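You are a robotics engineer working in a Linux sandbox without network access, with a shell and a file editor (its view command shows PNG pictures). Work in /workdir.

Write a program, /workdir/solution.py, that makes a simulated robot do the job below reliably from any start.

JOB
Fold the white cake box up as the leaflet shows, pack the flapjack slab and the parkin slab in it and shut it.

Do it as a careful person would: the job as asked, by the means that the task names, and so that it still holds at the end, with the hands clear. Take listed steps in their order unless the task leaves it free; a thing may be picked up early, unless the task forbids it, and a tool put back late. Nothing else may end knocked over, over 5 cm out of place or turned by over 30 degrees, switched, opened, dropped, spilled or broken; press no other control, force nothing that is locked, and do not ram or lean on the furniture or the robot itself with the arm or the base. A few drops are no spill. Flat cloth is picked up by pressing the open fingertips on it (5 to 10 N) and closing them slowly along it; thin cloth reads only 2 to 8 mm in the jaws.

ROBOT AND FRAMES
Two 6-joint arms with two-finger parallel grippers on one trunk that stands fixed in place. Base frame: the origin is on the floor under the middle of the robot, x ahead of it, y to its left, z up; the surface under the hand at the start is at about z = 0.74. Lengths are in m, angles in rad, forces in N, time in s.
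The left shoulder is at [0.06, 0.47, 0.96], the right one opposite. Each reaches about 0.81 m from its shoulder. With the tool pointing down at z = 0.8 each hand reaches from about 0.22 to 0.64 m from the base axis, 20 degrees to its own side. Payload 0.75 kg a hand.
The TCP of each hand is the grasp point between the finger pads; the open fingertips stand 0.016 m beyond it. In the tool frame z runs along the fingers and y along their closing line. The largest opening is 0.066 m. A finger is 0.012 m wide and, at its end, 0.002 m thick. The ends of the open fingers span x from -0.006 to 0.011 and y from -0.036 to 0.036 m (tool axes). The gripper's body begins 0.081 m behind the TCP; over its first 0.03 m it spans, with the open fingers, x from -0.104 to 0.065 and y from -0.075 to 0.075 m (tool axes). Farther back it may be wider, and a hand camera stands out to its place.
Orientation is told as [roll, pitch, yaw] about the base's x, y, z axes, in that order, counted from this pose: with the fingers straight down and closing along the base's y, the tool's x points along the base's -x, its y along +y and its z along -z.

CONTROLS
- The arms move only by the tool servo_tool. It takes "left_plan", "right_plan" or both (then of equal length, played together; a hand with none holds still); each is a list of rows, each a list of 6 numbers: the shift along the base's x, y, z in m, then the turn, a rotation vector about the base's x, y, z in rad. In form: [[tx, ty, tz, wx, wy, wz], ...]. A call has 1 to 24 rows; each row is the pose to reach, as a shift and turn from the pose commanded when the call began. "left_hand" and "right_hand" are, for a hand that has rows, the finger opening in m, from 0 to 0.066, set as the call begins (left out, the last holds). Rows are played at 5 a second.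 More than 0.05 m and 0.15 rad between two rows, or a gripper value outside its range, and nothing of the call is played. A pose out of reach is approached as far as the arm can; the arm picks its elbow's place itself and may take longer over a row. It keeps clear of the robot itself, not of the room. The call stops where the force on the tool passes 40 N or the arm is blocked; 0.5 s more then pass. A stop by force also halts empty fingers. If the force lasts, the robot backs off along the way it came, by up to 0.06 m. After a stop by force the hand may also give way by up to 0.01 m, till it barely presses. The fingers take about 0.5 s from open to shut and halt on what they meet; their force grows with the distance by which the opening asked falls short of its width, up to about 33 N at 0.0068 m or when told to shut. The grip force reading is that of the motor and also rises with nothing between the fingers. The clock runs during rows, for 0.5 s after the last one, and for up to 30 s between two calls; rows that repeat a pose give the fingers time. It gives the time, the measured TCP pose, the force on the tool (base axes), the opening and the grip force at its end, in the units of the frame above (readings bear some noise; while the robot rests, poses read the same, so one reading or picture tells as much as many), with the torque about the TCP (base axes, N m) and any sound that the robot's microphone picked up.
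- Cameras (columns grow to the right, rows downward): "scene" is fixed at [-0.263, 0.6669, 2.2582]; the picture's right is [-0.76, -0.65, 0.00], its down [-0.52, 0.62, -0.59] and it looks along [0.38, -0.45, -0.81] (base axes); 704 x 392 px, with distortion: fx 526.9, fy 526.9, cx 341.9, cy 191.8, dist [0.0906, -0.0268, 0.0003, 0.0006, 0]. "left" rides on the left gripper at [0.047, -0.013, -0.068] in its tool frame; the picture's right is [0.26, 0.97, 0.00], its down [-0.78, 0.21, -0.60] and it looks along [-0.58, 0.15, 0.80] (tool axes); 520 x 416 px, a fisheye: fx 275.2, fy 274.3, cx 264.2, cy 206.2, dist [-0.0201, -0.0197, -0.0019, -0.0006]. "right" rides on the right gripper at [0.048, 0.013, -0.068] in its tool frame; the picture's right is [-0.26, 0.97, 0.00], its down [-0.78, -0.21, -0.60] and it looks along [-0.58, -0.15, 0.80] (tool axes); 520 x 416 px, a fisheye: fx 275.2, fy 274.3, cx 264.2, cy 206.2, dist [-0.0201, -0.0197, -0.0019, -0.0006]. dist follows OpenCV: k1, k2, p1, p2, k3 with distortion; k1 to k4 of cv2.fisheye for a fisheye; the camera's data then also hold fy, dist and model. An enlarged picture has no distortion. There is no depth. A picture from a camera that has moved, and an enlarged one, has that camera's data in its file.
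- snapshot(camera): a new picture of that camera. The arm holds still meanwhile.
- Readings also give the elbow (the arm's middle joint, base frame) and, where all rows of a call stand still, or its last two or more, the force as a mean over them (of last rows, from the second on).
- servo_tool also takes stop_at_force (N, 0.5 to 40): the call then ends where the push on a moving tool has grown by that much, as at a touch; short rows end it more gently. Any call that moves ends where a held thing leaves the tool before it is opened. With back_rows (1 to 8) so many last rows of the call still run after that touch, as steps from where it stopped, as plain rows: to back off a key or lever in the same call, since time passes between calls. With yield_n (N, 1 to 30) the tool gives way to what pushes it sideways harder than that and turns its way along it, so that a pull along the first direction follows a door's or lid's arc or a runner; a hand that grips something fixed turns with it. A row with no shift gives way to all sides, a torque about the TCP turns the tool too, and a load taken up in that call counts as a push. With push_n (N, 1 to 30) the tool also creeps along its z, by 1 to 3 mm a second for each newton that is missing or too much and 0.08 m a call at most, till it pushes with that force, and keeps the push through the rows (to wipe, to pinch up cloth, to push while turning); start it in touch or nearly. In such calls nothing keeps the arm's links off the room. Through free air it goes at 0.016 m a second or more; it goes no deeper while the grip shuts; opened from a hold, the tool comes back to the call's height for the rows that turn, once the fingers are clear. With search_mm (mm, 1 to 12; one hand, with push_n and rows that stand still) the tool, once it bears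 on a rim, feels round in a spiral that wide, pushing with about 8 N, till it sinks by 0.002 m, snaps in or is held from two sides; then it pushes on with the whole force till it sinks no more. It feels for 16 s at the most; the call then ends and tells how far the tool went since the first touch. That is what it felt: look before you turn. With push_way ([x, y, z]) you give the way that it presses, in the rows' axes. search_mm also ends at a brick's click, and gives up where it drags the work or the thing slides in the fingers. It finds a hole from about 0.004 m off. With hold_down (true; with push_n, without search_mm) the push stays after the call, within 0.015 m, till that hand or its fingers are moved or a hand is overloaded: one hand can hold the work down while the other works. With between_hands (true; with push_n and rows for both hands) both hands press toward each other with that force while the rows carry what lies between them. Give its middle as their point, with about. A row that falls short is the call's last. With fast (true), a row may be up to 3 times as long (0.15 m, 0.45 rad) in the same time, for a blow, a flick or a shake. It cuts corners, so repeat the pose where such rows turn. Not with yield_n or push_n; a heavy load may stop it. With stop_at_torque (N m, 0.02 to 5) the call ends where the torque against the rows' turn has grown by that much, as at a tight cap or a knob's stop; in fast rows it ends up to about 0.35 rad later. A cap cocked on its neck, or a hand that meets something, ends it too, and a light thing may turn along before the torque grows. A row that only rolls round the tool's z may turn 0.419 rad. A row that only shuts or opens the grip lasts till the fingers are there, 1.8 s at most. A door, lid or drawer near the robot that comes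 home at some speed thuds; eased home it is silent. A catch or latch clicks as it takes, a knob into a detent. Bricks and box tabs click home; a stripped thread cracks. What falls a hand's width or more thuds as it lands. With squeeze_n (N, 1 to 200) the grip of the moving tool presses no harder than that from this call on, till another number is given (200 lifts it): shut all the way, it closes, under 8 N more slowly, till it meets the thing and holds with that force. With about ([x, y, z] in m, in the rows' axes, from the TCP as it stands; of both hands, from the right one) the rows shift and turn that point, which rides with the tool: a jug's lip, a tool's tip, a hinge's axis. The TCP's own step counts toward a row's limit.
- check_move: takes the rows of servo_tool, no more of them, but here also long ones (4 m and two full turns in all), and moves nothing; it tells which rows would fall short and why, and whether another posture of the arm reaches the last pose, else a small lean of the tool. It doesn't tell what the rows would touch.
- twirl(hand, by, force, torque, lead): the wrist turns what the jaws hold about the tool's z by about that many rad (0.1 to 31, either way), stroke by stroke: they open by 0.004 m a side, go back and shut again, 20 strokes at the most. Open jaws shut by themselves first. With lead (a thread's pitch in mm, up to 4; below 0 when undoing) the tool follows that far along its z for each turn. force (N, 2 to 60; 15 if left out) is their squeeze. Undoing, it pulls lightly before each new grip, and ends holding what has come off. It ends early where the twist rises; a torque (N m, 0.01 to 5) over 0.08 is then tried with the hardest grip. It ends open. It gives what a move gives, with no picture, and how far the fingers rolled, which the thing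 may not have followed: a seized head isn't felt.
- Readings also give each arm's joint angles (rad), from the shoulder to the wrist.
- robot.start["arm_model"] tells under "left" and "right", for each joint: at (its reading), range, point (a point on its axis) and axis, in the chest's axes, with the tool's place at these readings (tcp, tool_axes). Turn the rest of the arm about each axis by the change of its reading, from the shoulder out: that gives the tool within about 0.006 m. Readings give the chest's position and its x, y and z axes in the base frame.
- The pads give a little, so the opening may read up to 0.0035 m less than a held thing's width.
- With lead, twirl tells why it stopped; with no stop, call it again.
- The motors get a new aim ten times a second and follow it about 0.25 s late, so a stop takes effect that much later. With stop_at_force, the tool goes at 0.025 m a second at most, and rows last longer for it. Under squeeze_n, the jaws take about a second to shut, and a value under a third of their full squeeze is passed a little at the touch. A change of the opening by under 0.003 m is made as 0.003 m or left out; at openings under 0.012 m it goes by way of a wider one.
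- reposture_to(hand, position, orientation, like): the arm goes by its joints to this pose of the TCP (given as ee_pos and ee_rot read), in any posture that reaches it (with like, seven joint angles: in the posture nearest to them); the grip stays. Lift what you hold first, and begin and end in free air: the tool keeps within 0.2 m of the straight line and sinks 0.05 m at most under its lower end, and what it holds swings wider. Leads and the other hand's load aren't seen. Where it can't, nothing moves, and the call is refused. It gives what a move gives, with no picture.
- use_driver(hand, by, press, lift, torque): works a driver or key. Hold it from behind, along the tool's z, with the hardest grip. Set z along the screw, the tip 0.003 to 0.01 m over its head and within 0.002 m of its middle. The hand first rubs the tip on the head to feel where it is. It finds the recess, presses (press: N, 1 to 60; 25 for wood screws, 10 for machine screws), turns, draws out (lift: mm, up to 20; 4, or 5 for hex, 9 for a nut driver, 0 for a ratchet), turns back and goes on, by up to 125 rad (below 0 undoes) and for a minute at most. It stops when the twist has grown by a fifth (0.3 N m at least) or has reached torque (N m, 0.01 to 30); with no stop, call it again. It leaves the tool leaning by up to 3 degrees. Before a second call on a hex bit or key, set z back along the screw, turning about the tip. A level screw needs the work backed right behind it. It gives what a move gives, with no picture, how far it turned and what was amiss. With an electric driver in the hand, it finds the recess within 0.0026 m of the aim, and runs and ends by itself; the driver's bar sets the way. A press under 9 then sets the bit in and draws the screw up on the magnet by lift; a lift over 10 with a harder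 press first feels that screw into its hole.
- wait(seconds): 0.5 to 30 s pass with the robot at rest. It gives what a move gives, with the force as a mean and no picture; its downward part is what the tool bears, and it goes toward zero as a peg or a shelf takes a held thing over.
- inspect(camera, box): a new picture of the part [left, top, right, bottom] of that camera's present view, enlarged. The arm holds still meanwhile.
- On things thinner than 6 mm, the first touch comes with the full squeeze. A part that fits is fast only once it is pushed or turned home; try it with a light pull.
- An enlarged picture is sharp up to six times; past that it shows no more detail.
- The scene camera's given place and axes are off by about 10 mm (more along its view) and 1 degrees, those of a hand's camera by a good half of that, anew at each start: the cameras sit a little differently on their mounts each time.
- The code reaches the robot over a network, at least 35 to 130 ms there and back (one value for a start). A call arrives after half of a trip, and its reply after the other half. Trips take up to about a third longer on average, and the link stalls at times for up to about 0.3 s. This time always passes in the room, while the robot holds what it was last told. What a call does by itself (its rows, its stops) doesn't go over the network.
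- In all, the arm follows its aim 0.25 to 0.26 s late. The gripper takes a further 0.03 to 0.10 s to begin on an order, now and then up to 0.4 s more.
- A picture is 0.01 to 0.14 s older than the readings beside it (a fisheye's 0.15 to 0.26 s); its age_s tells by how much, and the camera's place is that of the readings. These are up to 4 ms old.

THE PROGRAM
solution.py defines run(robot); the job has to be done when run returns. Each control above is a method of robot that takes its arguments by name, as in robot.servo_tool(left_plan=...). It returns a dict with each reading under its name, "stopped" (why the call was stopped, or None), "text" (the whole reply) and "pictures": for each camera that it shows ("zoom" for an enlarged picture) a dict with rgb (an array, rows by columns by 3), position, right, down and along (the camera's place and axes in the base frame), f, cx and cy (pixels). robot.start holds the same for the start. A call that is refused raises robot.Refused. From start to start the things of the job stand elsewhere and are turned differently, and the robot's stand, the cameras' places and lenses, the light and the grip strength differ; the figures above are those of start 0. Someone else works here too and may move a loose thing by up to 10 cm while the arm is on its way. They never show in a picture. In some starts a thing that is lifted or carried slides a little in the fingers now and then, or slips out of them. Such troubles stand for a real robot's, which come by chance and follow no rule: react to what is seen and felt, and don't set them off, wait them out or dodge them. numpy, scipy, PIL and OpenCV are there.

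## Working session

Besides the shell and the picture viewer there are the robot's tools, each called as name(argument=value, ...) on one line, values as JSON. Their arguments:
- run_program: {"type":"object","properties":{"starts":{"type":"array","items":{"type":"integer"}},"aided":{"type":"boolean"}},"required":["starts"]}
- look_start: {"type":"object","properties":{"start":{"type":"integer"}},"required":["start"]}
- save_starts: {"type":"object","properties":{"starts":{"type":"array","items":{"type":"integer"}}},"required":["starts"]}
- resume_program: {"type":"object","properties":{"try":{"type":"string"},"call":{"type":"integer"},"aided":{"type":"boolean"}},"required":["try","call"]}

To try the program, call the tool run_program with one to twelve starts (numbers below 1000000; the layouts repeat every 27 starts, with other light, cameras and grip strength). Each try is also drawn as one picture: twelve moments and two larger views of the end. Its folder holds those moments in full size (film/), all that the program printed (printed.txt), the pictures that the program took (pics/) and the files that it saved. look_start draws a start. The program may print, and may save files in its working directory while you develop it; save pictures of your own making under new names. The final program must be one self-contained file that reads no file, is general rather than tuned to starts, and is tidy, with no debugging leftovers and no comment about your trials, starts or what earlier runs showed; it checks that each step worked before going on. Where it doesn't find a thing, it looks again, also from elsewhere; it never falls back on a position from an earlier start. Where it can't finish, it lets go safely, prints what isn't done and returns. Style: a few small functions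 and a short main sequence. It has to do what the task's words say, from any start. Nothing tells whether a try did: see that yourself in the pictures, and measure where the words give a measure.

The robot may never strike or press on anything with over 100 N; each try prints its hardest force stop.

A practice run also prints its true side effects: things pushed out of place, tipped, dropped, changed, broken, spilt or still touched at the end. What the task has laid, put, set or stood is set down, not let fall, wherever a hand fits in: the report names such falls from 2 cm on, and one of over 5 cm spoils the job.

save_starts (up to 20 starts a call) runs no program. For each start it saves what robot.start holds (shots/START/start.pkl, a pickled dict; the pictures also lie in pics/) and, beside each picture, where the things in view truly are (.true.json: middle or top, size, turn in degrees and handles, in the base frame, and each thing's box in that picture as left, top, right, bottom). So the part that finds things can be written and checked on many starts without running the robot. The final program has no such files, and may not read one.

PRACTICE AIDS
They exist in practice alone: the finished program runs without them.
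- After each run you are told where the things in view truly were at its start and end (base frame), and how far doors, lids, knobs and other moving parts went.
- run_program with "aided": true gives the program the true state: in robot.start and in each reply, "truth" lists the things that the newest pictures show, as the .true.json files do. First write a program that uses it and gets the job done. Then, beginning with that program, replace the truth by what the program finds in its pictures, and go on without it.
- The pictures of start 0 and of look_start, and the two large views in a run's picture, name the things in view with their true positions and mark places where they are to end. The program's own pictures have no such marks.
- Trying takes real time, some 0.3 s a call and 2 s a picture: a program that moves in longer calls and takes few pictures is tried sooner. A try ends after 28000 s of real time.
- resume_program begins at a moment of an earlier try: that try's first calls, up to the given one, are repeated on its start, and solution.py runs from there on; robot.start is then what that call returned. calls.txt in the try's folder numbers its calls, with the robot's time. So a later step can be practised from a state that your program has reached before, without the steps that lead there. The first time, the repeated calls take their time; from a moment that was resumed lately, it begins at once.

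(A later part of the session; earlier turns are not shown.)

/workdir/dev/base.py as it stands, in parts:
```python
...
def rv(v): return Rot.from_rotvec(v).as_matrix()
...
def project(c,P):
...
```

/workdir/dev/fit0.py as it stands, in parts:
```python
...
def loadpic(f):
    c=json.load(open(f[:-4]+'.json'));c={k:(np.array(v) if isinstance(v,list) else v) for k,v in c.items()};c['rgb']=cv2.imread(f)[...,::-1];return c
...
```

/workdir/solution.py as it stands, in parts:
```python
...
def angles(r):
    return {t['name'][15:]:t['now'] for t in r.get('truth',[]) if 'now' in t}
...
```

View /tmp/m.png

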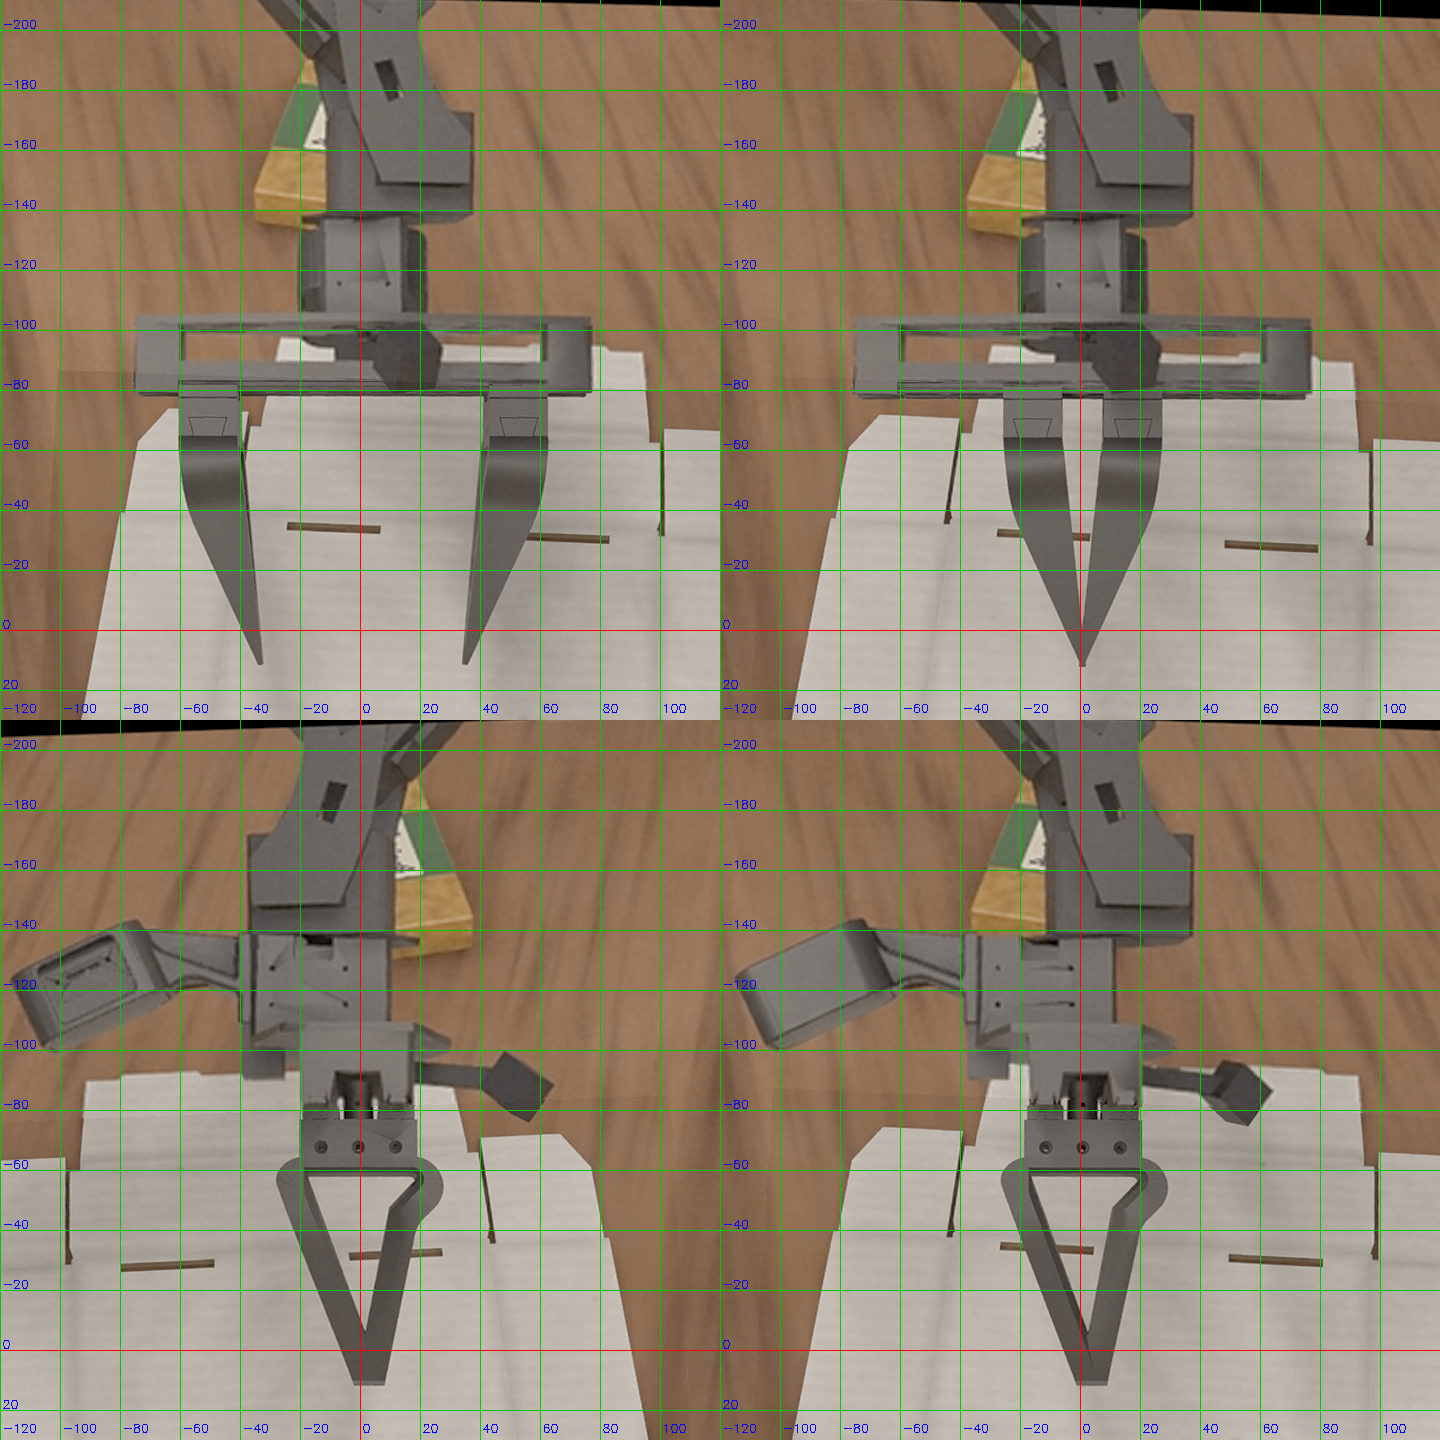

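```bash
cd /workdir/dev; cat > fing.py <<'E'
from fit2 import *
MOUNT={'left':(np.array([0.0475,-0.0126,-0.0676]),rv([-0.5436,-0.4185,1.264])),'right':(np.array([0.0476,0.0127,-0.0686]),rv([-0.4483,-0.5823,1.759]))}
V0=np.array([[17,21,-35],[8,1.5,12],[8,0,12],[-2,0,12],[-24,5.5,-50.]])/1000
def fpts(V,w):
    P=[];T=[]
    for s in(-1,1):
        W=(V+[0,w/2,0])*[1,s,1]
        for a,b,ts in((0,1,np.linspace(.1,.95,14)),(2,3,np.linspace(.25,.75,4)),(3,4,np.linspace(.05,.85,16))):
            for t in ts: P.append(W[a]+(W[b]-W[a])*t);T.append((W[b]-W[a])/np.linalg.norm(W[b]-W[a])*s)
    return np.array(P),np.array(T)
def mcam(c,h,x):
    c=dict(c);c['position']=MOUNT[h][0]+x[:3];c['right'],c['down'],c['along']=(rv(x[3:])@MOUNT[h][1]).T;return c
def fmeas(c,P,T,rng):
    g=np.log(cv2.GaussianBlur(c['rgb'].astype(np.float32).max(2),(0,0),0.7)+40)
    u=project(c,P);t=project(c,P+T*1e-3)-u;n=np.c_[-t[:,1],t[:,0]];n/=np.linalg.norm(n,axis=1)[:,None]
    s=np.arange(-rng-1,rng+1.1,.5);U=u[:,None]+s[None,:,None]*n[:,None];G=np.exp(map_coordinates(g,[U[...,1],U[...,0]],order=1,mode='nearest'))-40
    d=G[:,4:]-G[:,:-4];sc=d*(G[:,:-4]<0.7*G[:,4:])*(np.minimum.accumulate(G,1)[:,:-4]<70);k=np.clip(sc.argmax(1),1,d.shape[1]-2);i=np.arange(len(k))
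    e=np.clip(0.5*(d[i,k-1]-d[i,k+1])/np.minimum(d[i,k-1]-2*d[i,k]+d[i,k+1],-1e-3),-1,1)
    return u+(s[k+2]+e*.5)[:,None]*n,n,sc.max(1)>20
def fitm(c,h,V,x):
    P,T=fpts(V,0.066)
    for rng in(30,16,8,4,3):
        U,n,ok=fmeas(mcam(c,h,x),P,T,rng)
        x=least_squares(lambda x:np.r_[((project(mcam(c,h,x),P)-U)*n).sum(1)[ok],x[:3]/0.005*rng/6,x[3:]/0.01*rng/6],x,loss='cauchy',f_scale=rng/5,x_scale=.01).x
    return x,U,n,ok
if __name__=='__main__':
    D=[]
    for s in range(27):
        for h in MOUNT: D.append(dict(h=h,c=loadpic(f'/workdir/shots/{s}/pics/000_{h}.png'),x=np.zeros(6),s=s))
    KN={(12,'left'):[-5.8,5.4,2.8],(12,'right'):[7.5,-4.3,0.3],(22,'left'):[-2.2,0.3,9],(22,'right'):[1,2.6,-1.2]}
    V=V0.copy()
    for it in range(3):
        for d in D: d['x'],d['U'],d['n'],d['ok']=fitm(d['c'],d['h'],V,d['x'])
        def f(z):
            V=z[:15].reshape(5,3);P,T=fpts(V,0.066);o=[(V-V0).ravel()/0.002,[(V[1,0]-V[2,0])*1e4,(V[1,2]-V[2,2])*1e4,(V[3,2]-V[2,2])*1e4,V[2,1]*1e4,V[3,1]*1e4]]
            for k,d in enumerate(D):
                x=z[15+6*k:21+6*k];o+=[((project(mcam(d['c'],d['h'],x),P)-d['U'])*d['n']).sum(1)[d['ok']],x[:3]/.005,x[3:]/.01]
                if (d['s'],d['h']) in KN: o.append((x[:3]*1000-KN[d['s'],d['h']])/[.6,.4,1.2])
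            return np.concatenate(o)
        r=least_squares(f,np.r_[V.ravel(),np.concatenate([d['x'] for d in D])],loss='soft_l1',f_scale=1,x_scale=.01,max_nfev=5);V=r.x[:15].reshape(5,3)
        for k,d in enumerate(D): d['x']=r.x[15+6*k:21+6*k]
        print(V*1000,np.median(abs(r.fun)))
    X=np.array([d['x'] for d in D]);print(X.mean(0),X.std(0))
    for d in D:
        if (d['s'],d['h']) in KN: print(d['s'],d['h'],d['x'][:3]*1000,np.degrees(d['x'][3:]))
    ims=[]
    for d in D[:6]:
        im=(255*(d['c']['rgb'][...,::-1]/255.)**.6).astype(np.uint8).copy()
        for u in project(mcam(d['c'],d['h'],d['x']),fpts(V,.066)[0]): cv2.circle(im,tuple(np.round(u).astype(int)),1,(0,0,255),-1)
        ims.append(im)
    cv2.imwrite('/tmp/m.png',np.vstack([np.hstack(ims[:3]),np.hstack(ims[3:])]))
E
time python3 fing.py
```

```text
[[ 17.5833  22.1967 -33.8275]
 [  7.4778   1.789   14.5851]
 [  7.4779   0.001   14.5891]
 [ -2.3733  -0.0742  14.5725]
 [-24.635    6.0246 -49.4018]] 0.0900762816069498
[[ 18.27    22.2711 -33.8342]
 [  8.3313   1.7652  14.7958]
 [  8.3305   0.0051  14.7994]
 [ -1.5233  -0.0724  14.7853]
 [-24.2716   6.1004 -49.691 ]] 0.08946009459420345
[[ 18.2663  22.3178 -33.8669]
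 [  8.3295   1.7729  14.7977]
 [  8.3286   0.0047  14.8013]
 [ -1.5266  -0.0715  14.788 ]
 [-24.2624   6.0949 -49.7058]] 0.08887997192928804
[-0.0007 -0.0001 -0.0013 -0.001  -0.0002  0.0012] [0.0054 0.0033 0.007  0.0053 0.0058 0.0057]
12 left [-5.6799  5.1203  2.5291] [-0.406  -0.6312  0.0381]
12 right [ 7.2695 -4.2434 -0.4331] [-0.2402  0.8212  0.0581]
22 left [-2.3686  0.7334  8.5128] [-0.4451 -0.2587 -0.3244]
22 right [ 1.3509  2.1558 -0.1758] [-0.0545  0.0931  0.4915]
real	0m27.179s
user	0m30.286s
sys	0m0.358s
```

View /tmp/m.png

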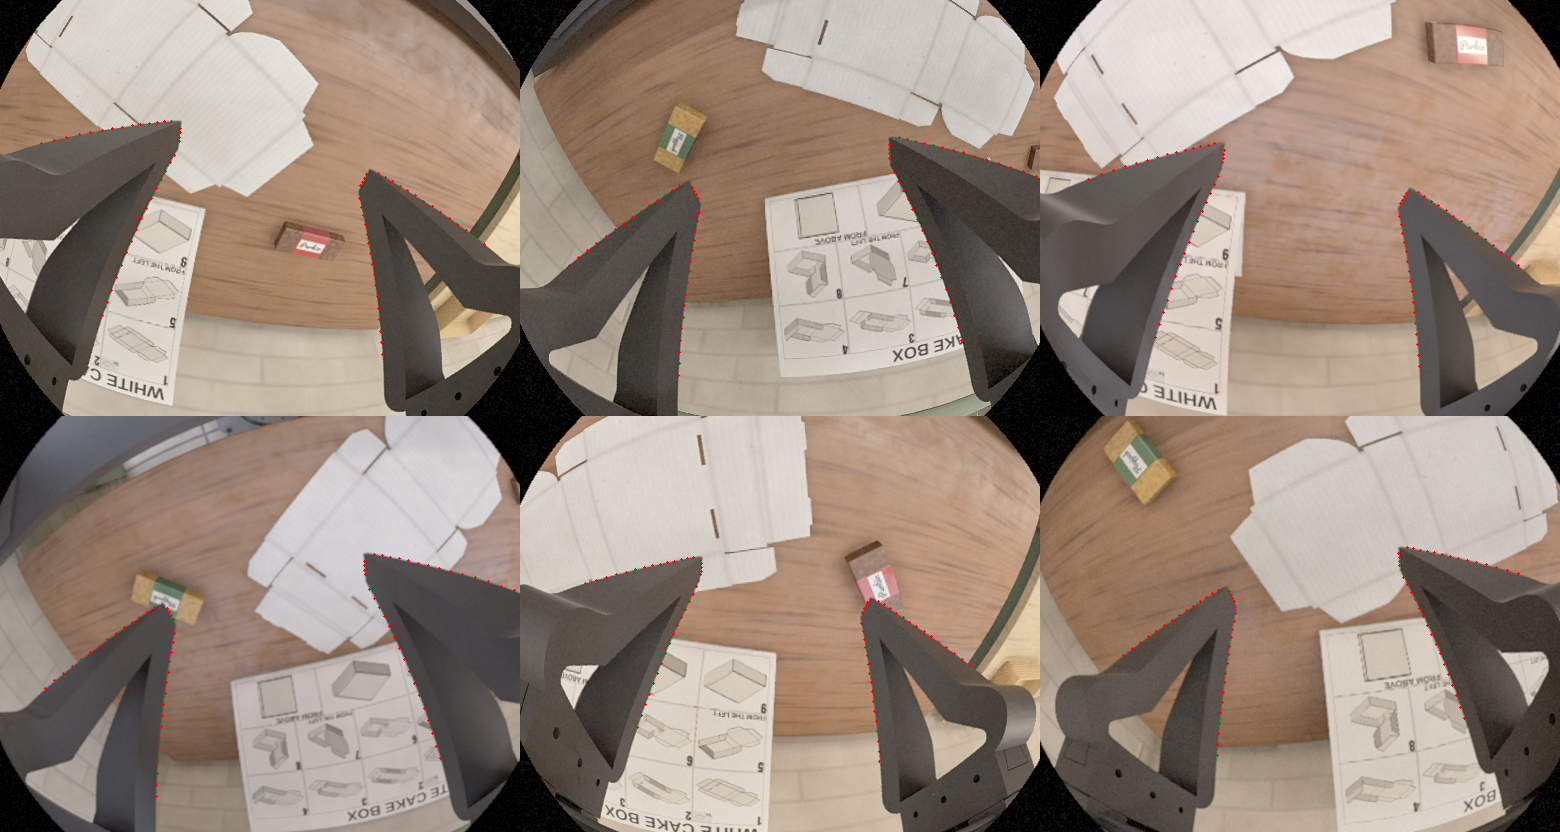

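```bash
cd /workdir/dev; cat > core.py <<'E'
import cv2
import numpy as np
from scipy.ndimage import map_coordinates
from scipy.optimize import least_squares
from scipy.spatial.transform import Rotation

# Lengths are in mm throughout; they become metres only where the robot is called.
TABLE = 740.0
HANDS = ("left", "right")


class Failed(Exception):
    """A step could not be done."""


# ---------------------------------------------------------------- geometry

def vec(*a):
    return np.array(a, float)


def unit(v):
    return v / np.maximum(np.linalg.norm(v, axis=-1, keepdims=True), 1e-9)


def turn(w):
    """Rotation matrix of a rotation vector."""
    return cv2.Rodrigues(np.asarray(w, float))[0]


def turn_of(R):
    return Rotation.from_matrix(R).as_rotvec()


def rx(a):
    return turn((a, 0, 0))


def ry(a):
    return turn((0, a, 0))


def rz(a):
    return turn((0, 0, a))


def pose(R=np.eye(3), p=(0, 0, 0)):
    T = np.eye(4)
    T[:3, :3], T[:3, 3] = R, p
    return T


def nudge(x):
    """Small pose from a shift and a rotation vector."""
    return pose(turn(x[3:6]), x[:3])


def inv(T):
    return pose(T[:3, :3].T, -T[:3, :3].T @ T[:3, 3])


def put(T, points):
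    return np.asarray(points, float) @ T[:3, :3].T + T[:3, 3]


def blend(A, B, t):
    w = turn_of(B[:3, :3] @ A[:3, :3].T)
    return pose(turn(w * t) @ A[:3, :3], A[:3, 3] + (B[:3, 3] - A[:3, 3]) * t)


def gap(A, B):
    """Distance and angle between two poses."""
    return np.linalg.norm(A[:3, 3] - B[:3, 3]), np.linalg.norm(turn_of(A[:3, :3] @ B[:3, :3].T))


def on_table(x, y, yaw):
    return pose(rz(yaw), (x, y, TABLE))


# ---------------------------------------------------------------- the arms

SIGN = {"left": -1, "right": 1}
SHOULDER = {"left": vec(60, 470, 960), "right": vec(60, -470, 960)}
UPPER_ARM, FOREARM, HAND = vec(59.55, 0, 300), 300.0, 199.7
JOINT_RANGE = np.array([[-3.05, 3.05], [-1.81, 1.22], [0.3, 3.1], [-3.05, 3.05], [-1.83, 2.19], [-3.05, 3.05]])
FLANGE = np.array([[0, 0, 1.0], [0, 1, 0], [-1, 0, 0]])
DOWN = np.diag([-1.0, 1, -1])
FRICTION = vec(0.005, 0.010, 0.0065, 0.002, 0.002, 0.002)  # how far each joint trails its aim, rad
MOUNT = {"left": pose(turn((-0.5436, -0.4185, 1.264)), (47.5, -12.6, -67.6)),
         "right": pose(turn((-0.4483, -0.5823, 1.759)), (47.6, 12.7, -68.6))}
OPEN = 66.0
TIP = vec(3.4, 0, 15)  # middle of the ends of the shut fingers, in the tool frame


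def forward(hand, q):
    s = SIGN[hand]
    upper = rz(s * q[0]) @ ry(q[1])
    fore = upper @ ry(q[2] - np.pi / 2)
    R = fore @ rx(s * q[3]) @ ry(q[4]) @ rx(s * q[5])
    return pose(R @ FLANGE, SHOULDER[hand] + upper @ UPPER_ARM + FOREARM * fore[:, 0] + HAND * R[:, 0])


def inverse(hand, T, near=None):
    """Joint angles for a tool pose, with the wrist posture nearest to near; None if it is too far away."""
    s, length = SIGN[hand], np.linalg.norm(UPPER_ARM)
    w = T[:3, 3] - HAND * T[:3, 2] - SHOULDER[hand]
    heading, r, d = np.arctan2(w[1], w[0]), np.hypot(w[0], w[1]), np.linalg.norm(w)
    c = (length ** 2 + d * d - FOREARM ** 2) / (2 * length * d)
    if c >= 1:
        return None
    rise = np.arctan2(w[2], r) + np.arccos(c)
    shoulder = np.arctan2(UPPER_ARM[2], UPPER_ARM[0]) - rise
    pitch = -np.arctan2(w[2] - length * np.sin(rise), r - length * np.cos(rise))
    M = (rz(heading) @ ry(pitch)).T @ T[:3, :3] @ FLANGE.T
    q = vec(s * heading, shoulder, pitch - shoulder + np.pi / 2, s * np.arctan2(M[1, 0], -M[2, 0]),
            np.arccos(np.clip(M[0, 0], -1, 1)), s * np.arctan2(M[0, 1], M[0, 2]))
    if near is None:
        return q
    options = [q, q * (1, 1, 1, 1, -1, 1) + (0, 0, 0, np.pi, 0, np.pi)]
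    options = [near + (o - near + np.pi) % (2 * np.pi) - np.pi for o in options]
    return min(options, key=lambda o: np.abs(o - near).sum())


def joint_room(q):
    return -1 if q is None else min((q - JOINT_RANGE[:, 0]).min(), (JOINT_RANGE[:, 1] - q).min())


def lean(heading, tilt, roll=0):
    """Tool axes: fingers tilted from straight down toward a heading, then rolled (degrees)."""
    return rz(np.radians(heading)) @ ry(-np.radians(tilt)) @ DOWN @ rz(np.radians(roll))


def tool_at(point, R, part=TIP):
    """Tool pose that has the given part of the tool at point."""
    return pose(R, np.asarray(point, float) - R @ part)


class Arm:
    """One arm: its calibration, its last command and the state of its joints' friction."""

    def __init__(self, hand, reading):
        self.hand = hand
        self.error = np.zeros(12)  # shift and turn of the shoulder, then the joints' offsets
        self.mount = MOUNT[hand]
        self.q = np.delete(reading[hand + "_joint angles"], 2)
        self.read(reading)
        self.restart()

    def read(self, reading):
        R = Rotation.from_euler("xyz", reading[self.hand + "_ee_rot"]).as_matrix() @ DOWN
        self.reading = pose(R, np.array(reading[self.hand + "_ee_pos"]) * 1000)
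        joints = np.delete(reading[self.hand + "_joint angles"], 2)
        q = inverse(self.hand, self.reading, joints)
        self.q = joints if q is None else q
        self.force = np.array(reading[self.hand + "_ft_force"])
        self.opening = reading[self.hand + "_opening"] * 1000

    def restart(self):
        self.command, self.aim = self.reading, self.q
        self.slack, self.sag = np.zeros(6), np.zeros(6)

    def footing(self, error):
        S = pose(p=SHOULDER[self.hand])
        return S @ nudge(error[:6]) @ inv(S)

    def tool(self, q=None, error=None):
        """True tool pose at these joint readings."""
        error = self.error if error is None else error
        return self.footing(error) @ forward(self.hand, (self.q if q is None else q) + error[6:])

    def joints(self, T, near=None):
        """Joint readings at which the tool is truly at T."""
        q = inverse(self.hand, inv(self.footing(self.error)) @ T, None if near is None else near + self.error[6:])
        return None if q is None else q - self.error[6:]

    def row(self, q, origin):
        """The servo row that brings the joints to q, leading them by their friction."""
        self.slack = np.clip(self.slack + (q - self.aim) / 0.002, -1, 1)
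        return self.rest_row(q, origin)

    def rest_row(self, q, origin):
        self.aim = q
        self.command = forward(self.hand, q - self.sag + FRICTION * self.slack)
        return [*((self.command[:3, 3] - origin[:3, 3]) / 1000), *turn_of(self.command[:3, :3] @ origin[:3, :3].T)]

    def learn_sag(self):
        """In free air: take what the joints fell short by as their sag."""
        self.sag = self.sag + self.q - self.aim
        self.aim = self.q


class Rig:
    """The robot, moved in true (calibrated) poses."""

    def __init__(self, robot):
        self.robot = robot
        self.arms = {h: Arm(h, robot.start) for h in HANDS}
        self.scene_error = np.eye(4)
        self.heard = ""

    def call(self, control, **arguments):
        reply = getattr(self.robot, control)(**arguments)
        if "left_ee_pos" in reply:
            for arm in self.arms.values():
                arm.read(reply)
            self.heard += reply["text"]
        return reply

    def play(self, tracks, grips=None, rest=False, **options):
        """Run joint tracks (hand: list of joint angles) together; rest takes the lead off at the end."""
        count = max(map(len, tracks.values()))
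        steps = list(range(count)) + [None] * rest
        for first in range(0, len(steps), 24):
            arguments = dict(options)
            for hand, track in tracks.items():
                arm, rows = self.arms[hand], []
                origin = arm.command
                for k in steps[first:first + 24]:
                    if k is None:
                        arm.slack = np.zeros(6)
                        rows.append(arm.rest_row(arm.aim, origin))
                    else:
                        rows.append(arm.row(track[min(k, len(track) - 1)], origin))
                arguments[hand + "_plan"] = rows
                if grips and hand in grips:
                    arguments[hand + "_hand"] = grips[hand] / 1000
            reply = self.call("servo_tool", **arguments)
            if reply["stopped"] or "out of reach" in reply["text"]:
                for hand in tracks:
                    self.arms[hand].restart()
                return False
        return True

    def line(self, hand, poses, step, part=TIP):
        """Joint track along which the given part of the tool goes straight from pose to pose."""
        arm, P = self.arms[hand], pose(p=part)
        q, track = arm.aim, []
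        A = arm.tool(q) @ P
        for T in poses:
            B = T @ P
            distance, angle = gap(A, B)
            count = int(np.ceil(max(distance / step, angle / min(0.1, step / 60), 0.5)))
            for k in range(count):
                q = arm.joints(blend(A, B, (k + 1) / count) @ inv(P), q)
                if joint_room(q) < 0:
                    raise Failed(f"the {hand} arm cannot reach its work")
                track.append(q)
            A = B
        return track

    def swing(self, hand, T):
        """Joint track that goes straight in the joints' angles."""
        arm = self.arms[hand]
        q = arm.joints(T)
        if joint_room(q) < 0:
            raise Failed(f"the {hand} arm cannot reach its work")
        path = [arm.tool(arm.aim + (q - arm.aim) * t) for t in np.linspace(0, 1, 13)]
        need = max(max(d / 33, a / 0.11) for d, a in map(gap, path, path[1:]))
        count = int(np.ceil(max(12 * need, np.abs(q - arm.aim).max() / 0.2, 1)))
        return [arm.aim + (q - arm.aim) * (k + 1) / count for k in range(count)]

    def move(self, hand, *poses, step=5.0, grip=None, **options):
        return self.play({hand: self.line(hand, poses, step)}, None if grip is None else {hand: grip}, **options)

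    def settle(self, goals, within=1.0):
        """In free air: correct until the fingertips are at their goals (hand: pose)."""
        for _ in range(4):
            for hand in goals:
                self.arms[hand].learn_sag()
            off = {h: T for h, T in goals.items() if np.linalg.norm(put(self.arms[h].tool(), TIP) - put(T, TIP)) > within}
            if not off:
                return
            self.play({h: self.line(h, [T], 10) * 1 + [self.arms[h].joints(T, self.arms[h].aim)] * 2 for h, T in off.items()}, rest=True)

    def reach(self, hand, *poses, step=25.0, grip=None, within=1.0):
        """Go through free air and end exactly at the last pose."""
        track = self.line(hand, poses, step)
        self.play({hand: track + track[-1:] * 2}, None if grip is None else {hand: grip}, rest=True)
        self.settle({hand: poses[-1]}, within)

    def picture(self, camera, box=None):
        reply = self.call("snapshot", camera=camera) if box is None else self.call("inspect", camera=camera, box=box)
        view = View(reply["pictures"][camera if box is None else "zoom"])
        if camera == "scene":
            view.pose = view.given @ self.scene_error
        else:
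            arm = self.arms[camera]
            view.q = inverse(camera, view.given @ inv(MOUNT[camera]), arm.q)
            view.pose = arm.tool(view.q) @ arm.mount
        return view


# ---------------------------------------------------------------- cameras

class View:
    """A picture with its camera's lens and pose."""

    def __init__(self, data):
        self.rgb = np.asarray(data["rgb"])
        self.given = pose(np.array([data["right"], data["down"], data["along"]]).T, np.array(data["position"]) * 1000)
        self.pose = self.given
        self.focal, self.centre = vec(data["f"], data.get("fy", data["f"])), vec(data["cx"], data["cy"])
        self.model, self.dist = data.get("model"), data.get("dist")
        self.smooth = cv2.GaussianBlur(self.rgb.astype(np.float32), (0, 0), 0.7)

    def project(self, points, camera=None):
        Q = put(inv(self.pose if camera is None else camera), points)
        if self.model == "fisheye":
            r = np.hypot(Q[..., 0], Q[..., 1])
            a = np.minimum(np.arctan2(r, Q[..., 2]), 1.35)
            bent = a * np.polyval([*self.dist[::-1], 1], a * a)
            xy = Q[..., :2] * (bent / np.maximum(r, 1e-9))[..., None]
        else:
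            xy = Q[..., :2] / np.maximum(Q[..., 2:], 1)
            if self.model == "radial":
                k1, k2, p1, p2, k3 = self.dist
                x, y = np.clip(xy[..., 0], -1.4, 1.4), np.clip(xy[..., 1], -1.0, 1.0)
                r2 = x * x + y * y
                s = 1 + r2 * (k1 + r2 * (k2 + r2 * k3))
                xy = np.stack([x * s + 2 * p1 * x * y + p2 * (r2 + 2 * x * x), y * s + p1 * (r2 + 2 * y * y) + 2 * p2 * x * y], -1)
        return xy * self.focal + self.centre

    def colours(self, pixels):
        """Colours at these pixels; NaN outside the picture."""
        at = [pixels[..., 1], pixels[..., 0]]
        return np.stack([map_coordinates(self.smooth[..., k], at, order=1, cval=np.nan) for k in range(3)], -1)

    def across(self, points, tangents, camera=None):
        """Pixels of points on edges, and the edges' normals in the picture."""
        u = self.project(points, camera)
        t = unit(self.project(points + tangents, camera) - u)
        return u, np.c_[-t[:, 1], t[:, 0]]
E
cat > see.py <<'E'


# ---------------------------------------------------------------- edges

def peak(score, slope):
    """Index (with fraction) of the best score in each row."""
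    k, i = np.clip(score.argmax(1), 1, score.shape[1] - 2), np.arange(len(score))
    a, b, c = slope[i, k - 1], slope[i, k], slope[i, k + 1]
    return k + np.clip(0.5 * (a - c) / np.minimum(a - 2 * b + c, -1e-3), -1, 1)


def fit(residuals, start, scale, soft):
    return least_squares(residuals, start, x_scale=scale, loss="cauchy", f_scale=soft, max_nfev=12).x


FINGER_EDGES = np.array([[18.27, 22.32, -33.87], [8.33, 1.77, 14.8], [8.33, 0, 14.8], [-1.53, -0.07, 14.8], [-24.26, 6.09, -49.71]])
MOUNT_SPREAD = vec(6, 6, 6, 0.007, 0.007, 0.007)


def find_mount(arm, views):
    """The hand camera's true place on the gripper, from the outline of the open fingers."""
    points, tangents = [], []
    for s in (-1, 1):
        V = (FINGER_EDGES + (0, arm.opening / 2, 0)) * (1, s, 1)
        for a, ts in ((0, np.linspace(0.1, 0.95, 14)), (2, np.linspace(0.25, 0.75, 4)), (3, np.linspace(0.05, 0.85, 16))):
            points += [V[a] + (V[a + 1] - V[a]) * t for t in ts]
            tangents += [unit(V[a + 1] - V[a]) * s] * len(ts)
    points, tangents, x = np.array(points), np.array(tangents), np.zeros(6)

    def camera(x):
        return pose(turn(x[3:]) @ MOUNT[arm.hand][:3, :3], MOUNT[arm.hand][:3, 3] + x[:3])

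    for span in (40, 30, 16, 8, 4, 3):
        u, n = views[0].across(points, tangents, camera(x))
        offsets = np.arange(-span - 1, span + 1.1, 0.5)
        light = np.max([np.nan_to_num(v.colours(u[:, None] + offsets[:, None] * n[:, None])).max(2) for v in views], 0)
        slope = light[:, 4:] - light[:, :-4]
        score = slope * (light[:, :-4] < 0.7 * light[:, 4:]) * (np.minimum.accumulate(light, 1)[:, :-4] < 70)
        found, good = u + (offsets[2] + peak(score, slope) / 2)[:, None] * n, score.max(1) > 20
        x = fit(lambda x: np.r_[((views[0].project(points, camera(x)) - found) * n).sum(1)[good], x / MOUNT_SPREAD * span / 8],
                x, MOUNT_SPREAD, span / 5)
    miss = np.abs(((views[0].project(points, camera(x)) - found) * n).sum(1))
    return camera(x), np.mean(good & (miss < 0.7))
E
cat > flat.py <<'E'


HALF=np.array([(0,-176),(28.5,-176),(30.5,-179),(60.5,-179),(62.5,-176),(75.5,-176),(79,-131.3),(79,-124.6),(83.3,-124.6),(83.3,-82),(82,-76.5),(82,-73.3),(84.7,-73.3),(84.7,-131.7),(118,-131.7),(128,-111.5),(128,-73.3),(130,-73.3),(130,73.3),(128,73.3),(128,108),(118,127.3),(85,127.3),(85,73.3),(82,73.3),(82,124.7),(78.3,124.7),(78.3,130),(85.5,131.3),(93.5,136.5),(101.5,145.5),(109.7,158),(117.7,173.7),(117.7,244.5),(78.3,259.7),(78.3,267.8),(72,267.8),(61,306.6),(0,306.6)])
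OUTLINE=np.r_[HALF,HALF[-2:0:-1]*[-1,1]]
CARD=2.7
def _samples():
    P=[];N=[]
    for a,b in zip(OUTLINE,np.roll(OUTLINE,-1,0)):
        l=np.linalg.norm(b-a);n=np.array([b[1]-a[1],a[0]-b[0]])/l
        if l<9 or (81<abs(a[0]+b[0])/2<86 and abs(n[0])>.9): continue
        m=max(1,int(l/4)-1)
        for t in (np.arange(m)+1)/(m+1): P.append([*(a+(b-a)*t),0]);N.append([*n,0])
    return np.array(P),np.array(N)
SP,SN=_samples()
def flat_edges(view,cam,span):
    """cam: camera pose in the blank's frame"""
    P=SP.copy();P[:,2]=CARD*(((cam[:3,3]-P)*SN).sum(1)<0)
    u,n=view.across(P,np.cross([0,0,1],SN),cam)
    s=np.arange(-span-3,span+3.1,.5);C=view.colours(u[:,None]+s[:,None]*n[:,None]);B=C[...,2];R=C[...,0];r=B/(R+1)
    g=np.nan_to_num(B[:,5:-7]-B[:,7:-5]);ok=(r[:,:-12]>0.75)&(B[:,:-12]>80)&(r[:,12:]<0.72)&(R[:,12:]>50)&(B[:,12:]<0.7*B[:,:-12])
    sc=g*ok*np.exp(-(s[6:-6]/span)**2);good=(sc.max(1)>4)&(put(inv(cam),P)[:,2]>10)
    return P[good],(u+(s[6]+peak(sc,g)/2)[:,None]*n)[good],n[good]
def flat_fit(view,box,spread=vec(10,10,10,.06,.06,.06),spans=(45,30,20,12,6,3)):
    x=np.zeros(6);C=inv(box)@view.pose
    for span in spans:
        P,U,n=flat_edges(view,C@nudge(x),span)
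        x=fit(lambda x:np.r_[((view.project(P,C@nudge(x))-U)*n).sum(1),x/spread*span/6],x,spread,span/5)
    e=((view.project(P,C@nudge(x))-U)*n).sum(1);ok=abs(e)<1.2
    return P[ok],U[ok],n[ok]
ARM_SPREAD=np.r_[8,8,4,np.radians([.7,.7,.7,1,1,1,3,3,1.5])]
def fit_arm(arm,views,box):
    def miss(x): return np.concatenate([((v.project(v.edges[0],inv(box)@arm.tool(v.q,x)@arm.mount)-v.edges[1])*v.edges[2]).sum(1) for v in views])
    for soft in (10,2,1):
        arm.error=fit(lambda x:np.r_[miss(x),x/ARM_SPREAD*0.9],arm.error,ARM_SPREAD,soft)
    return np.median(abs(miss(arm.error)))
def park_pose(h): return pose(lean(0,0),(330,-SIGN[h]*480,1030))
def look_poses(arm,box):
    s=SIGN[arm.hand];out=[]
    for heading,tilt,roll,dist,y in((58,15,0,230,-20),(100,25,70,190,0),(100,35,120,170,-30),(20,25,120,180,20),(20,20,-100,180,0),(75,25,-120,180,20),(90,15,-60,220,0)):
        R=lean(s*heading,tilt,s*roll);look=R@unit(vec(-0.3,0,0.95));target=put(box,(0,30,0))+vec(0,-s*y,0)
        T=tool_at(target-look*dist,R,MOUNT[arm.hand][:3,3]);T[2,3]=max(T[2,3],810)
        if joint_room(arm.joints(T))>0.12: out.append(T)
    return out
def calibrate(rig,box):
    for h in HANDS:
        arm=rig.arms[h];views=[]
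        for T in look_poses(arm,box):
            tr=rig.swing(h,T);rig.play({h:tr+tr[-1:]*2},rest=True);arm.learn_sag()
            views.append(rig.picture(h))
        arm.mount,q=find_mount(arm,views)
        for v in views: v.pose=arm.tool(v.q)@arm.mount;v.edges=flat_fit(v,box)
        m=fit_arm(arm,views,box)
        for v in views: v.edges=flat_fit(v,box,spans=(4,3)) if not setattr(v,'pose',arm.tool(v.q)@arm.mount) else None
        m=fit_arm(arm,views,box)
        print(h,'mount',q,len(views),[len(v.edges[0]) for v in views],'px',round(m,2),np.round(arm.error[:3],1),np.round(np.degrees(arm.error[3:]),1))
        rig.play({h:rig.swing(h,park_pose(h))},rest=True);arm.learn_sag()
E
cat > dbg.py <<'E'


import pickle,base64,traceback
np.set_printoptions(precision=1,suppress=True,linewidth=220)
LOC={'':(0,0),'left lid wing':(-95.3,199.4),'right lid wing':(95.3,199.4),'lid':(0,196.3),'left back ear':(-105.4,100.3),'right back ear':(105.4,100.3),'back wall':(0,100.8),'lid flap':(0,287.2),'right front ear':(105.5,-102.3),'left front ear':(-105.5,-102.3),'front wall':(0,-100.8),'left side':(-105.7,0),'right side':(105.7,0),'wall top':(0,-128.1),'inner wall':(0,-155.1)}
SHORT={'left lid wing':'Lw','right lid wing':'Rw','lid':'lid','left back ear':'Lb','right back ear':'Rb','back wall':'back','lid flap':'flap','right front ear':'Rf','left front ear':'Lf','front wall':'front','left side':'L','right side':'R','wall top':'top','inner wall':'inner'}
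def true_flat(T):
    D={t['name'][15:]:t['centre'][:2] for t in T if t['name'].startswith('white') and 'centre' in t}
    A=np.array([LOC[k] for k in D]);B=np.array(list(D.values()))*1000;a=A-A.mean(0);b=B-B.mean(0)
    th=np.arctan2((a[:,0]*b[:,1]-a[:,1]*b[:,0]).sum(),(a*b).sum())
    return on_table(*(B.mean(0)-rz(th)[:2,:2]@A.mean(0)),th)
class Spy:
    def __init__(s,robot,n=0): s.robot=robot;s.start=robot.start;s.Refused=robot.Refused;s.n=n;s.log=[];s.last=robot.start
    def __getattr__(s,name):
        def f(**k):
            s.n+=1;r=getattr(s.robot,name)(**k);s.last=r
            s.log.append((s.n,name,k,{a:(v if a!='pictures' else {n:{a:b for a,b in p.items() if a!='rgb'} for n,p in v.items()}) for a,v in r.items()}))
            if name=='servo_tool':
                extra=[l for l in r['text'].split('\n') if not l.startswith(('time','left_','right_','chest','left joints','right joints'))]
                if extra or r['stopped']: print('   NOTE',s.n,r['stopped'],extra)
            return r
        return f
def checkpoint(rig,name):
    d={k:v for k,v in rig.__dict__.items() if k not in('robot','arms')};d['arms']={h:dict(a.__dict__) for h,a in rig.arms.items()}
    pickle.dump((rig.robot.n,d),open(f'ck_{name}.pkl','wb'));print('CHECKPOINT',name,rig.robot.n)
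def begin(robot):
    if 'RESUME' not in globals():
        rig=Rig(Spy(robot));rig.scene0=View(robot.start['pictures']['scene']);return rig
    n,d=pickle.loads(base64.b64decode(RESUME));d=dict(d);rig=Rig.__new__(Rig);rig.robot=Spy(robot,n);rig.arms={}
    for h,a in d.pop('arms').items(): rig.arms[h]=Arm.__new__(Arm);rig.arms[h].__dict__.update(a)
    rig.__dict__.update(d);rig.scene0=rig.picture('scene');return rig
def truth(rig,tag='',cams=('scene',),width=None):
    A={};b=None
    for c in cams:
        if c=='scene':
            u=rig.scene0.project(put(rig.box,(0,30,40)));w=width or rig.scene0.focal[0]*620/np.linalg.norm(rig.scene0.pose[:3,3]-rig.box[:3,3]);w=min(w,700);h=w*392/704
            u=np.clip(u,(w/2,h/2),(704-w/2,392-h/2));rig.picture('scene',[int(u[0]-w/2),int(u[1]-h/2),int(u[0]+w/2),int(u[1]+h/2)])
        else: rig.picture(c)
        for t in rig.robot.last.get('truth',[]):
            if 'now' in t and t['name'][15:] in SHORT: A[SHORT[t['name'][15:]]]=t['now']
            if t['name']=='white cake box': b=t
    print(rig.robot.n,tag,'|',' '.join(f'{k}={A[k]:.0f}' for k in('L','R','Lf','Rf','front','top','inner','Lb','Rb','back','lid','Lw','Rw','flap') if k in A and abs(A[k])>0.6),'|',b and (b['centre'],b['yaw'],b['tilt']))
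    return A,b
def show(rig,h,tag='',part=TIP):
    a=rig.arms[h];B=inv(rig.box)
    print(rig.robot.n,tag,h,'tip',put(B@a.tool(),part),'aim',put(B@a.tool(a.aim),part),'F',B[:3,:3]@a.force,'open %.1f'%a.opening)
def guarded(f):
    def run(robot):
        rig=begin(robot)
        try: f(rig)
        except Exception: traceback.print_exc(file=__import__('sys').stdout)
        pickle.dump(rig.robot.log,open('log.pkl','wb'))
    return run
E
cat > mk.py <<'E'
#!/usr/bin/env python3
import sys,glob,base64,pickle,os
os.chdir('/workdir/dev');src=''
for a in sys.argv[1:]:
    if a.startswith('@'):
        run,name=a[1:].split(':');f=glob.glob(f'/workdir/runs/{run}*/ck_{name}.pkl');assert len(f)==1,f
        raw=open(f[0],'rb').read();src+=f'\nRESUME={base64.b64encode(raw)!r}\n'
        import pickletools
        n=[arg for op,arg,_ in pickletools.genops(raw) if op.name.startswith('BININT')][0]
        print('resume',f[0].split('/')[3],n)
    else: src+=open(a+'.py').read()
open('../solution.py','w').write(src);compile(src,'s','exec')
E
chmod +x mk.py
cat > e5.py <<'E'
@guarded
def run(rig):
    rig.play({h:rig.swing(h,park_pose(h)) for h in HANDS},rest=True)
    rig.picture('scene');rig.box=B=true_flat(rig.robot.last['truth'])
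    calibrate(rig,B)
    del rig.scene0;checkpoint(rig,'cal');rig.scene0=rig.picture('scene')
    # touch tests
    for h,p,R in(('left',(0,20,0),lean(-70,25,0)),('right',(0,-210,0),lean(90,35,90))):
        p=vec(*p);T=lambda z:B@tool_at(p+(0,0,z),R)
        rig.play({h:rig.swing(h,T(80))},{h:0});rig.reach(h,T(12));show(rig,h,'pre')
        for z in (9,6,4,2,0,-2,-4,-7,-10,-14): rig.move(h,T(z));show(rig,h)
        rig.move(h,T(30),step=10);show(rig,h)
        rig.play({h:rig.swing(h,park_pose(h))},rest=True)
E
./mk.py core see flat dbg e5
```

```text
(no output)
```

run_program(starts=[11], aided=true)

```text
start 11: the program ran to its end; ended at 126 s after 71 calls; force stops 1, the hardest at 48 N; side effects: none; picture: runs/008_start11/film.png
truly, at the start (base frame, m): white cake box middle [0.336, 0.004, 0.741], turned 1.0 degrees; flapjack slab middle [0.413, -0.319, 0.75], turned -60.0 degrees; white cake box inside top [0.336, 0.006, 0.743], turned 1.0 degrees; parkin slab middle [0.545, 0.309, 0.75], turned 88.0 degrees; white cake box back wall middle [0.333, 0.105, 0.741], turned to -0.0 degrees (shut 90.0, open 0.0); white cake box lid middle [0.331, 0.2, 0.741], turned to 0.0 degrees (shut 90.0, open 0.0); white cake box left back ear middle [0.228, 0.102, 0.741], turned to 0.0 degrees (shut 90.0, open 0.0); white cake box right back ear middle [0.439, 0.107, 0.741], turned to 0.0 degrees (shut 90.0, open 0.0); white cake box left lid wing middle [0.236, 0.201, 0.741], turned to 0.0 degrees (shut 90.0, open 0.0); white cake box right lid wing middle [0.427, 0.206, 0.741], turned to 0.0 degrees (shut 90.0, open 0.0); white cake box lid flap middle [0.329, 0.291, 0.741], turned to 0.0 degrees (shut 90.0, open 0.0); white cake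 box left side middle [0.23, 0.002, 0.741], turned to -0.0 degrees (shut 90.0, open 0.0); white cake box right side middle [0.441, 0.007, 0.741], turned to -0.0 degrees (shut 90.0, open 0.0); white cake box left front ear middle [0.232, -0.101, 0.741], turned to -0.0 degrees (shut 90.0, open 0.0); white cake box front wall middle [0.338, -0.097, 0.741], turned to -0.0 degrees (shut 90.0, open 0.0); white cake box wall top middle [0.338, -0.124, 0.741], turned to -0.0 degrees (shut 90.0, open 0.0)
truly, at the end (base frame, m): white cake box middle [0.337, 0.0, 0.742], turned 1.0 degrees; flapjack slab middle [0.413, -0.319, 0.75], turned -60.0 degrees; white cake box inside top [0.337, 0.002, 0.743], turned 1.0 degrees; parkin slab middle [0.545, 0.309, 0.75], turned 88.0 degrees; white cake box lid flap middle [0.331, 0.287, 0.741], turned to 0.0 degrees (shut 90.0, open 0.0); white cake box lid middle [0.333, 0.196, 0.741], turned to -0.0 degrees (shut 90.0, open 0.0); white cake box right lid wing middle [0.428, 0.201, 0.742], turned to 0.0 degrees (shut 90.0, open 0.0); white cake box left lid wing middle [0.238, 0.197, 0.742], turned to 0.0 degrees (shut 90.0, open 0.0); white cake box inner wall middle [0.34, -0.155, 0.742], turned to 0.0 degrees (shut 90.0, open 0.0)
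truly, parts that move: white cake box back wall turns from 90 (shut) to 0 (open) degrees: -0 at the start, -0 to -0 on the way, -0 at the end; white cake box lid turns from 90 (shut) to 0 (open) degrees: 0 at the start, 0 to 0 on the way, -0 at the end; white cake box left back ear turns from 90 (shut) to 0 (open) degrees: 0 at the start, 0 to 0 on the way, 0 at the end; white cake box right back ear turns from 90 (shut) to 0 (open) degrees: 0 at the start, 0 to 0 on the way, 0 at the end; white cake box left lid wing turns from 90 (shut) to 0 (open) degrees: 0 at the start, 0 to 0 on the way, 0 at the end; white cake box right lid wing turns from 90 (shut) to 0 (open) degrees: 0 at the start, 0 to 0 on the way, 0 at the end; white cake box lid flap turns from 90 (shut) to 0 (open) degrees: 0 at the start, 0 to 0 on the way, 0 at the end; white cake box left side turns from 90 (shut) to 0 (open) degrees: -0 at the start, -0 to -0 on the way, 0 at the end
l 36
41 pre left tip [-0.1 19.5 11.5] aim [-0.1 19.5 11.5] F [ 1.7 -2.9 -0.9] open 0.0
42  left tip [ 1.3 20.9 10.6] aim [ 0. 20.  9.] F [-1.9  4.6  2.2] open 0.0
43  left tip [ 0.7 20.7  7. ] aim [-0. 20.  6.] F [-2.1  4.2  2.8] open 0.0
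44  left tip [ 0.5 20.8  4.8] aim [-0. 20.  4.] F [-1.9  4.3  2.3] open 0.0
45  left tip [ 0.8 19.8  4.7] aim [-0. 20.  2.] F [-2.1  3.6  3.6] open 0.0
46  left tip [ 1.2 19.   4.7] aim [ 0. 20. -0.] F [-2.6  3.4  5.4] open 0.0
47  left tip [ 1.5 18.1  4.7] aim [ 0. 20. -2.] F [-3.6  5.4  9.3] open 0.0
48  left tip [ 2.4 17.   4.5] aim [ 0. 20. -4.] F [-5.3  7.3 13. ] open 0.0
49  left tip [ 3.1 15.7  4.5] aim [-0. 20. -7.] F [-5.3  6.2 13.3] open 0.0
50  left tip [ 3.8 14.   4.3] aim [ -0.  20. -10.] F [-5.1  7.8 15.6] open 0.0
51  left tip [ 4.8 12.6  4.3] aim [ -0.  20. -14.] F [-5.6  9.2 19.9] open 0.0
52  left tip [-0.9 21.4 27.5] aim [ 0. 20. 30.] F [ 2.6 -3.7 -2.7] open 0.0
59 pre right tip [   3.  -208.3   12.8] aim [  -0. -210.   12.] F [-0.9 -0.9  0.3] open 0.0
60  right tip [   2.  -209.4    8.8] aim [  -0. -210.    9.] F [-2.9 -1.   2.7] open 0.0
61  right tip [   2.6 -209.     6.1] aim [  -0. -210.    6.] F [-1.6 -2.1  3. ] open 0.0
62  right tip [   2.3 -209.1    4.2] aim [   0. -210.    4.] F [-2.8 -1.1  2.1] open 0.0
63  right tip [   2.3 -208.8    2.3] aim [  -0. -210.    2.] F [-2.4 -1.4  2. ] open 0.0
64  right tip [   2.  -208.9   -0.1] aim [   0. -210.    0.] F [-2.5 -0.8  2.5] open 0.0
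65  right tip [   2.4 -208.8   -0.3] aim [   0. -210.   -2.] F [-5.2 -5.6 11. ] open 0.0
66  right tip [   2.4 -208.8   -0.4] aim [  -0. -210.   -4.] F [-8.1 -8.7 17. ] open 0.0
67  right tip [   2.5 -208.7   -0.4] aim [  -0. -210.   -7.] F [-10.  -12.1  23.7] open 0.0
68  right tip [   2.3 -208.7   -0.6] aim [  -0. -210.  -10.] F [-12.9 -15.4  29.8] open 0.0
   NOTE 69 stopped in row 1 (right hand): the force on the tool passed its limit at 48 N (the readings are from after the stop); the commanded pose is now the measured one ['stops so far: 1, the hardest at 48 N', 'stopped in row 1 (right hand): the force on the tool passed its limit at 48 N (the readings are from after the stop); the commanded pose is now the measured one']
69  right tip [   2.8 -206.1    1.6] aim [   2.8 -206.1    1.6] F [-0.  -0.2  1.7] open 0.0
   NOTE 70 None ['stops so far: 1, the hardest at 48 N']
70  right tip [  -2.7 -211.6   26.1] aim [  -0. -210.   30.] F [ 2.7  0.9 -3.4] open 0.0
   NOTE 71 None ['stops so far: 1, the hardest at 48 N']
```

```bash
cd /workdir; cat > dev/last.sh <<'E'
#!/bin/bash
d=$(ls -td /workdir/runs/*/ | head -1); echo $d; cat $d/printed.txt
E
chmod +x dev/last.sh; dev/last.sh
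```

```text
/workdir/runs/008_start11/
left mount 0.7647058823529411 7 [152, 120, 120, 153, 125, 122, 138] px 0.38 [-1.4 -3.7 -0.8] [ 0.4 -0.4 -0.3  0.6 -0.1  0.3 -1.9 -1.1  3.2]
right mount 1.0 6 [165, 141, 128, 153, 159, 161] px 0.32 [-3.4 -2.2 -1. ] [ 0.3  0.2 -0.1 -0.2  0.3 -0.3 -0.1 -0.2 -0.2]
CHECKPOINT cal 36
41 pre left tip [-0.1 19.5 11.5] aim [-0.1 19.5 11.5] F [ 1.7 -2.9 -0.9] open 0.0
42  left tip [ 1.3 20.9 10.6] aim [ 0. 20.  9.] F [-1.9  4.6  2.2] open 0.0
43  left tip [ 0.7 20.7  7. ] aim [-0. 20.  6.] F [-2.1  4.2  2.8] open 0.0
44  left tip [ 0.5 20.8  4.8] aim [-0. 20.  4.] F [-1.9  4.3  2.3] open 0.0
45  left tip [ 0.8 19.8  4.7] aim [-0. 20.  2.] F [-2.1  3.6  3.6] open 0.0
46  left tip [ 1.2 19.   4.7] aim [ 0. 20. -0.] F [-2.6  3.4  5.4] open 0.0
47  left tip [ 1.5 18.1  4.7] aim [ 0. 20. -2.] F [-3.6  5.4  9.3] open 0.0
48  left tip [ 2.4 17.   4.5] aim [ 0. 20. -4.] F [-5.3  7.3 13. ] open 0.0
49  left tip [ 3.1 15.7  4.5] aim [-0. 20. -7.] F [-5.3  6.2 13.3] open 0.0
50  left tip [ 3.8 14.   4.3] aim [ -0.  20. -10.] F [-5.1  7.8 15.6] open 0.0
51  left tip [ 4.8 12.6  4.3] aim [ -0.  20. -14.] F [-5.6  9.2 19.9] open 0.0
52  left tip [-0.9 21.4 27.5] aim [ 0. 20. 30.] F [ 2.6 -3.7 -2.7] open 0.0
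59 pre right tip [   3.  -208.3   12.8] aim [  -0. -210.   12.] F [-0.9 -0.9  0.3] open 0.0
60  right tip [   2.  -209.4    8.8] aim [  -0. -210.    9.] F [-2.9 -1.   2.7] open 0.0
61  right tip [   2.6 -209.     6.1] aim [  -0. -210.    6.] F [-1.6 -2.1  3. ] open 0.0
62  right tip [   2.3 -209.1    4.2] aim [   0. -210.    4.] F [-2.8 -1.1  2.1] open 0.0
63  right tip [   2.3 -208.8    2.3] aim [  -0. -210.    2.] F [-2.4 -1.4  2. ] open 0.0
64  right tip [   2.  -208.9   -0.1] aim [   0. -210.    0.] F [-2.5 -0.8  2.5] open 0.0
65  right tip [   2.4 -208.8   -0.3] aim [   0. -210.   -2.] F [-5.2 -5.6 11. ] open 0.0
66  right tip [   2.4 -208.8   -0.4] aim [  -0. -210.   -4.] F [-8.1 -8.7 17. ] open 0.0
67  right tip [   2.5 -208.7   -0.4] aim [  -0. -210.   -7.] F [-10.  -12.1  23.7] open 0.0
68  right tip [   2.3 -208.7   -0.6] aim [  -0. -210.  -10.] F [-12.9 -15.4  29.8] open 0.0
   NOTE 69 stopped in row 1 (right hand): the force on the tool passed its limit at 48 N (the readings are from after the stop); the commanded pose is now the measured one ['stops so far: 1, the hardest at 48 N', 'stopped in row 1 (right hand): the force on the tool passed its limit at 48 N (the readings are from after the stop); the commanded pose is now the measured one']
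69  right tip [   2.8 -206.1    1.6] aim [   2.8 -206.1    1.6] F [-0.  -0.2  1.7] open 0.0
   NOTE 70 None ['stops so far: 1, the hardest at 48 N']
70  right tip [  -2.7 -211.6   26.1] aim [  -0. -210.   30.] F [ 2.7  0.9 -3.4] open 0.0
   NOTE 71 None ['stops so far: 1, the hardest at 48 N']
```

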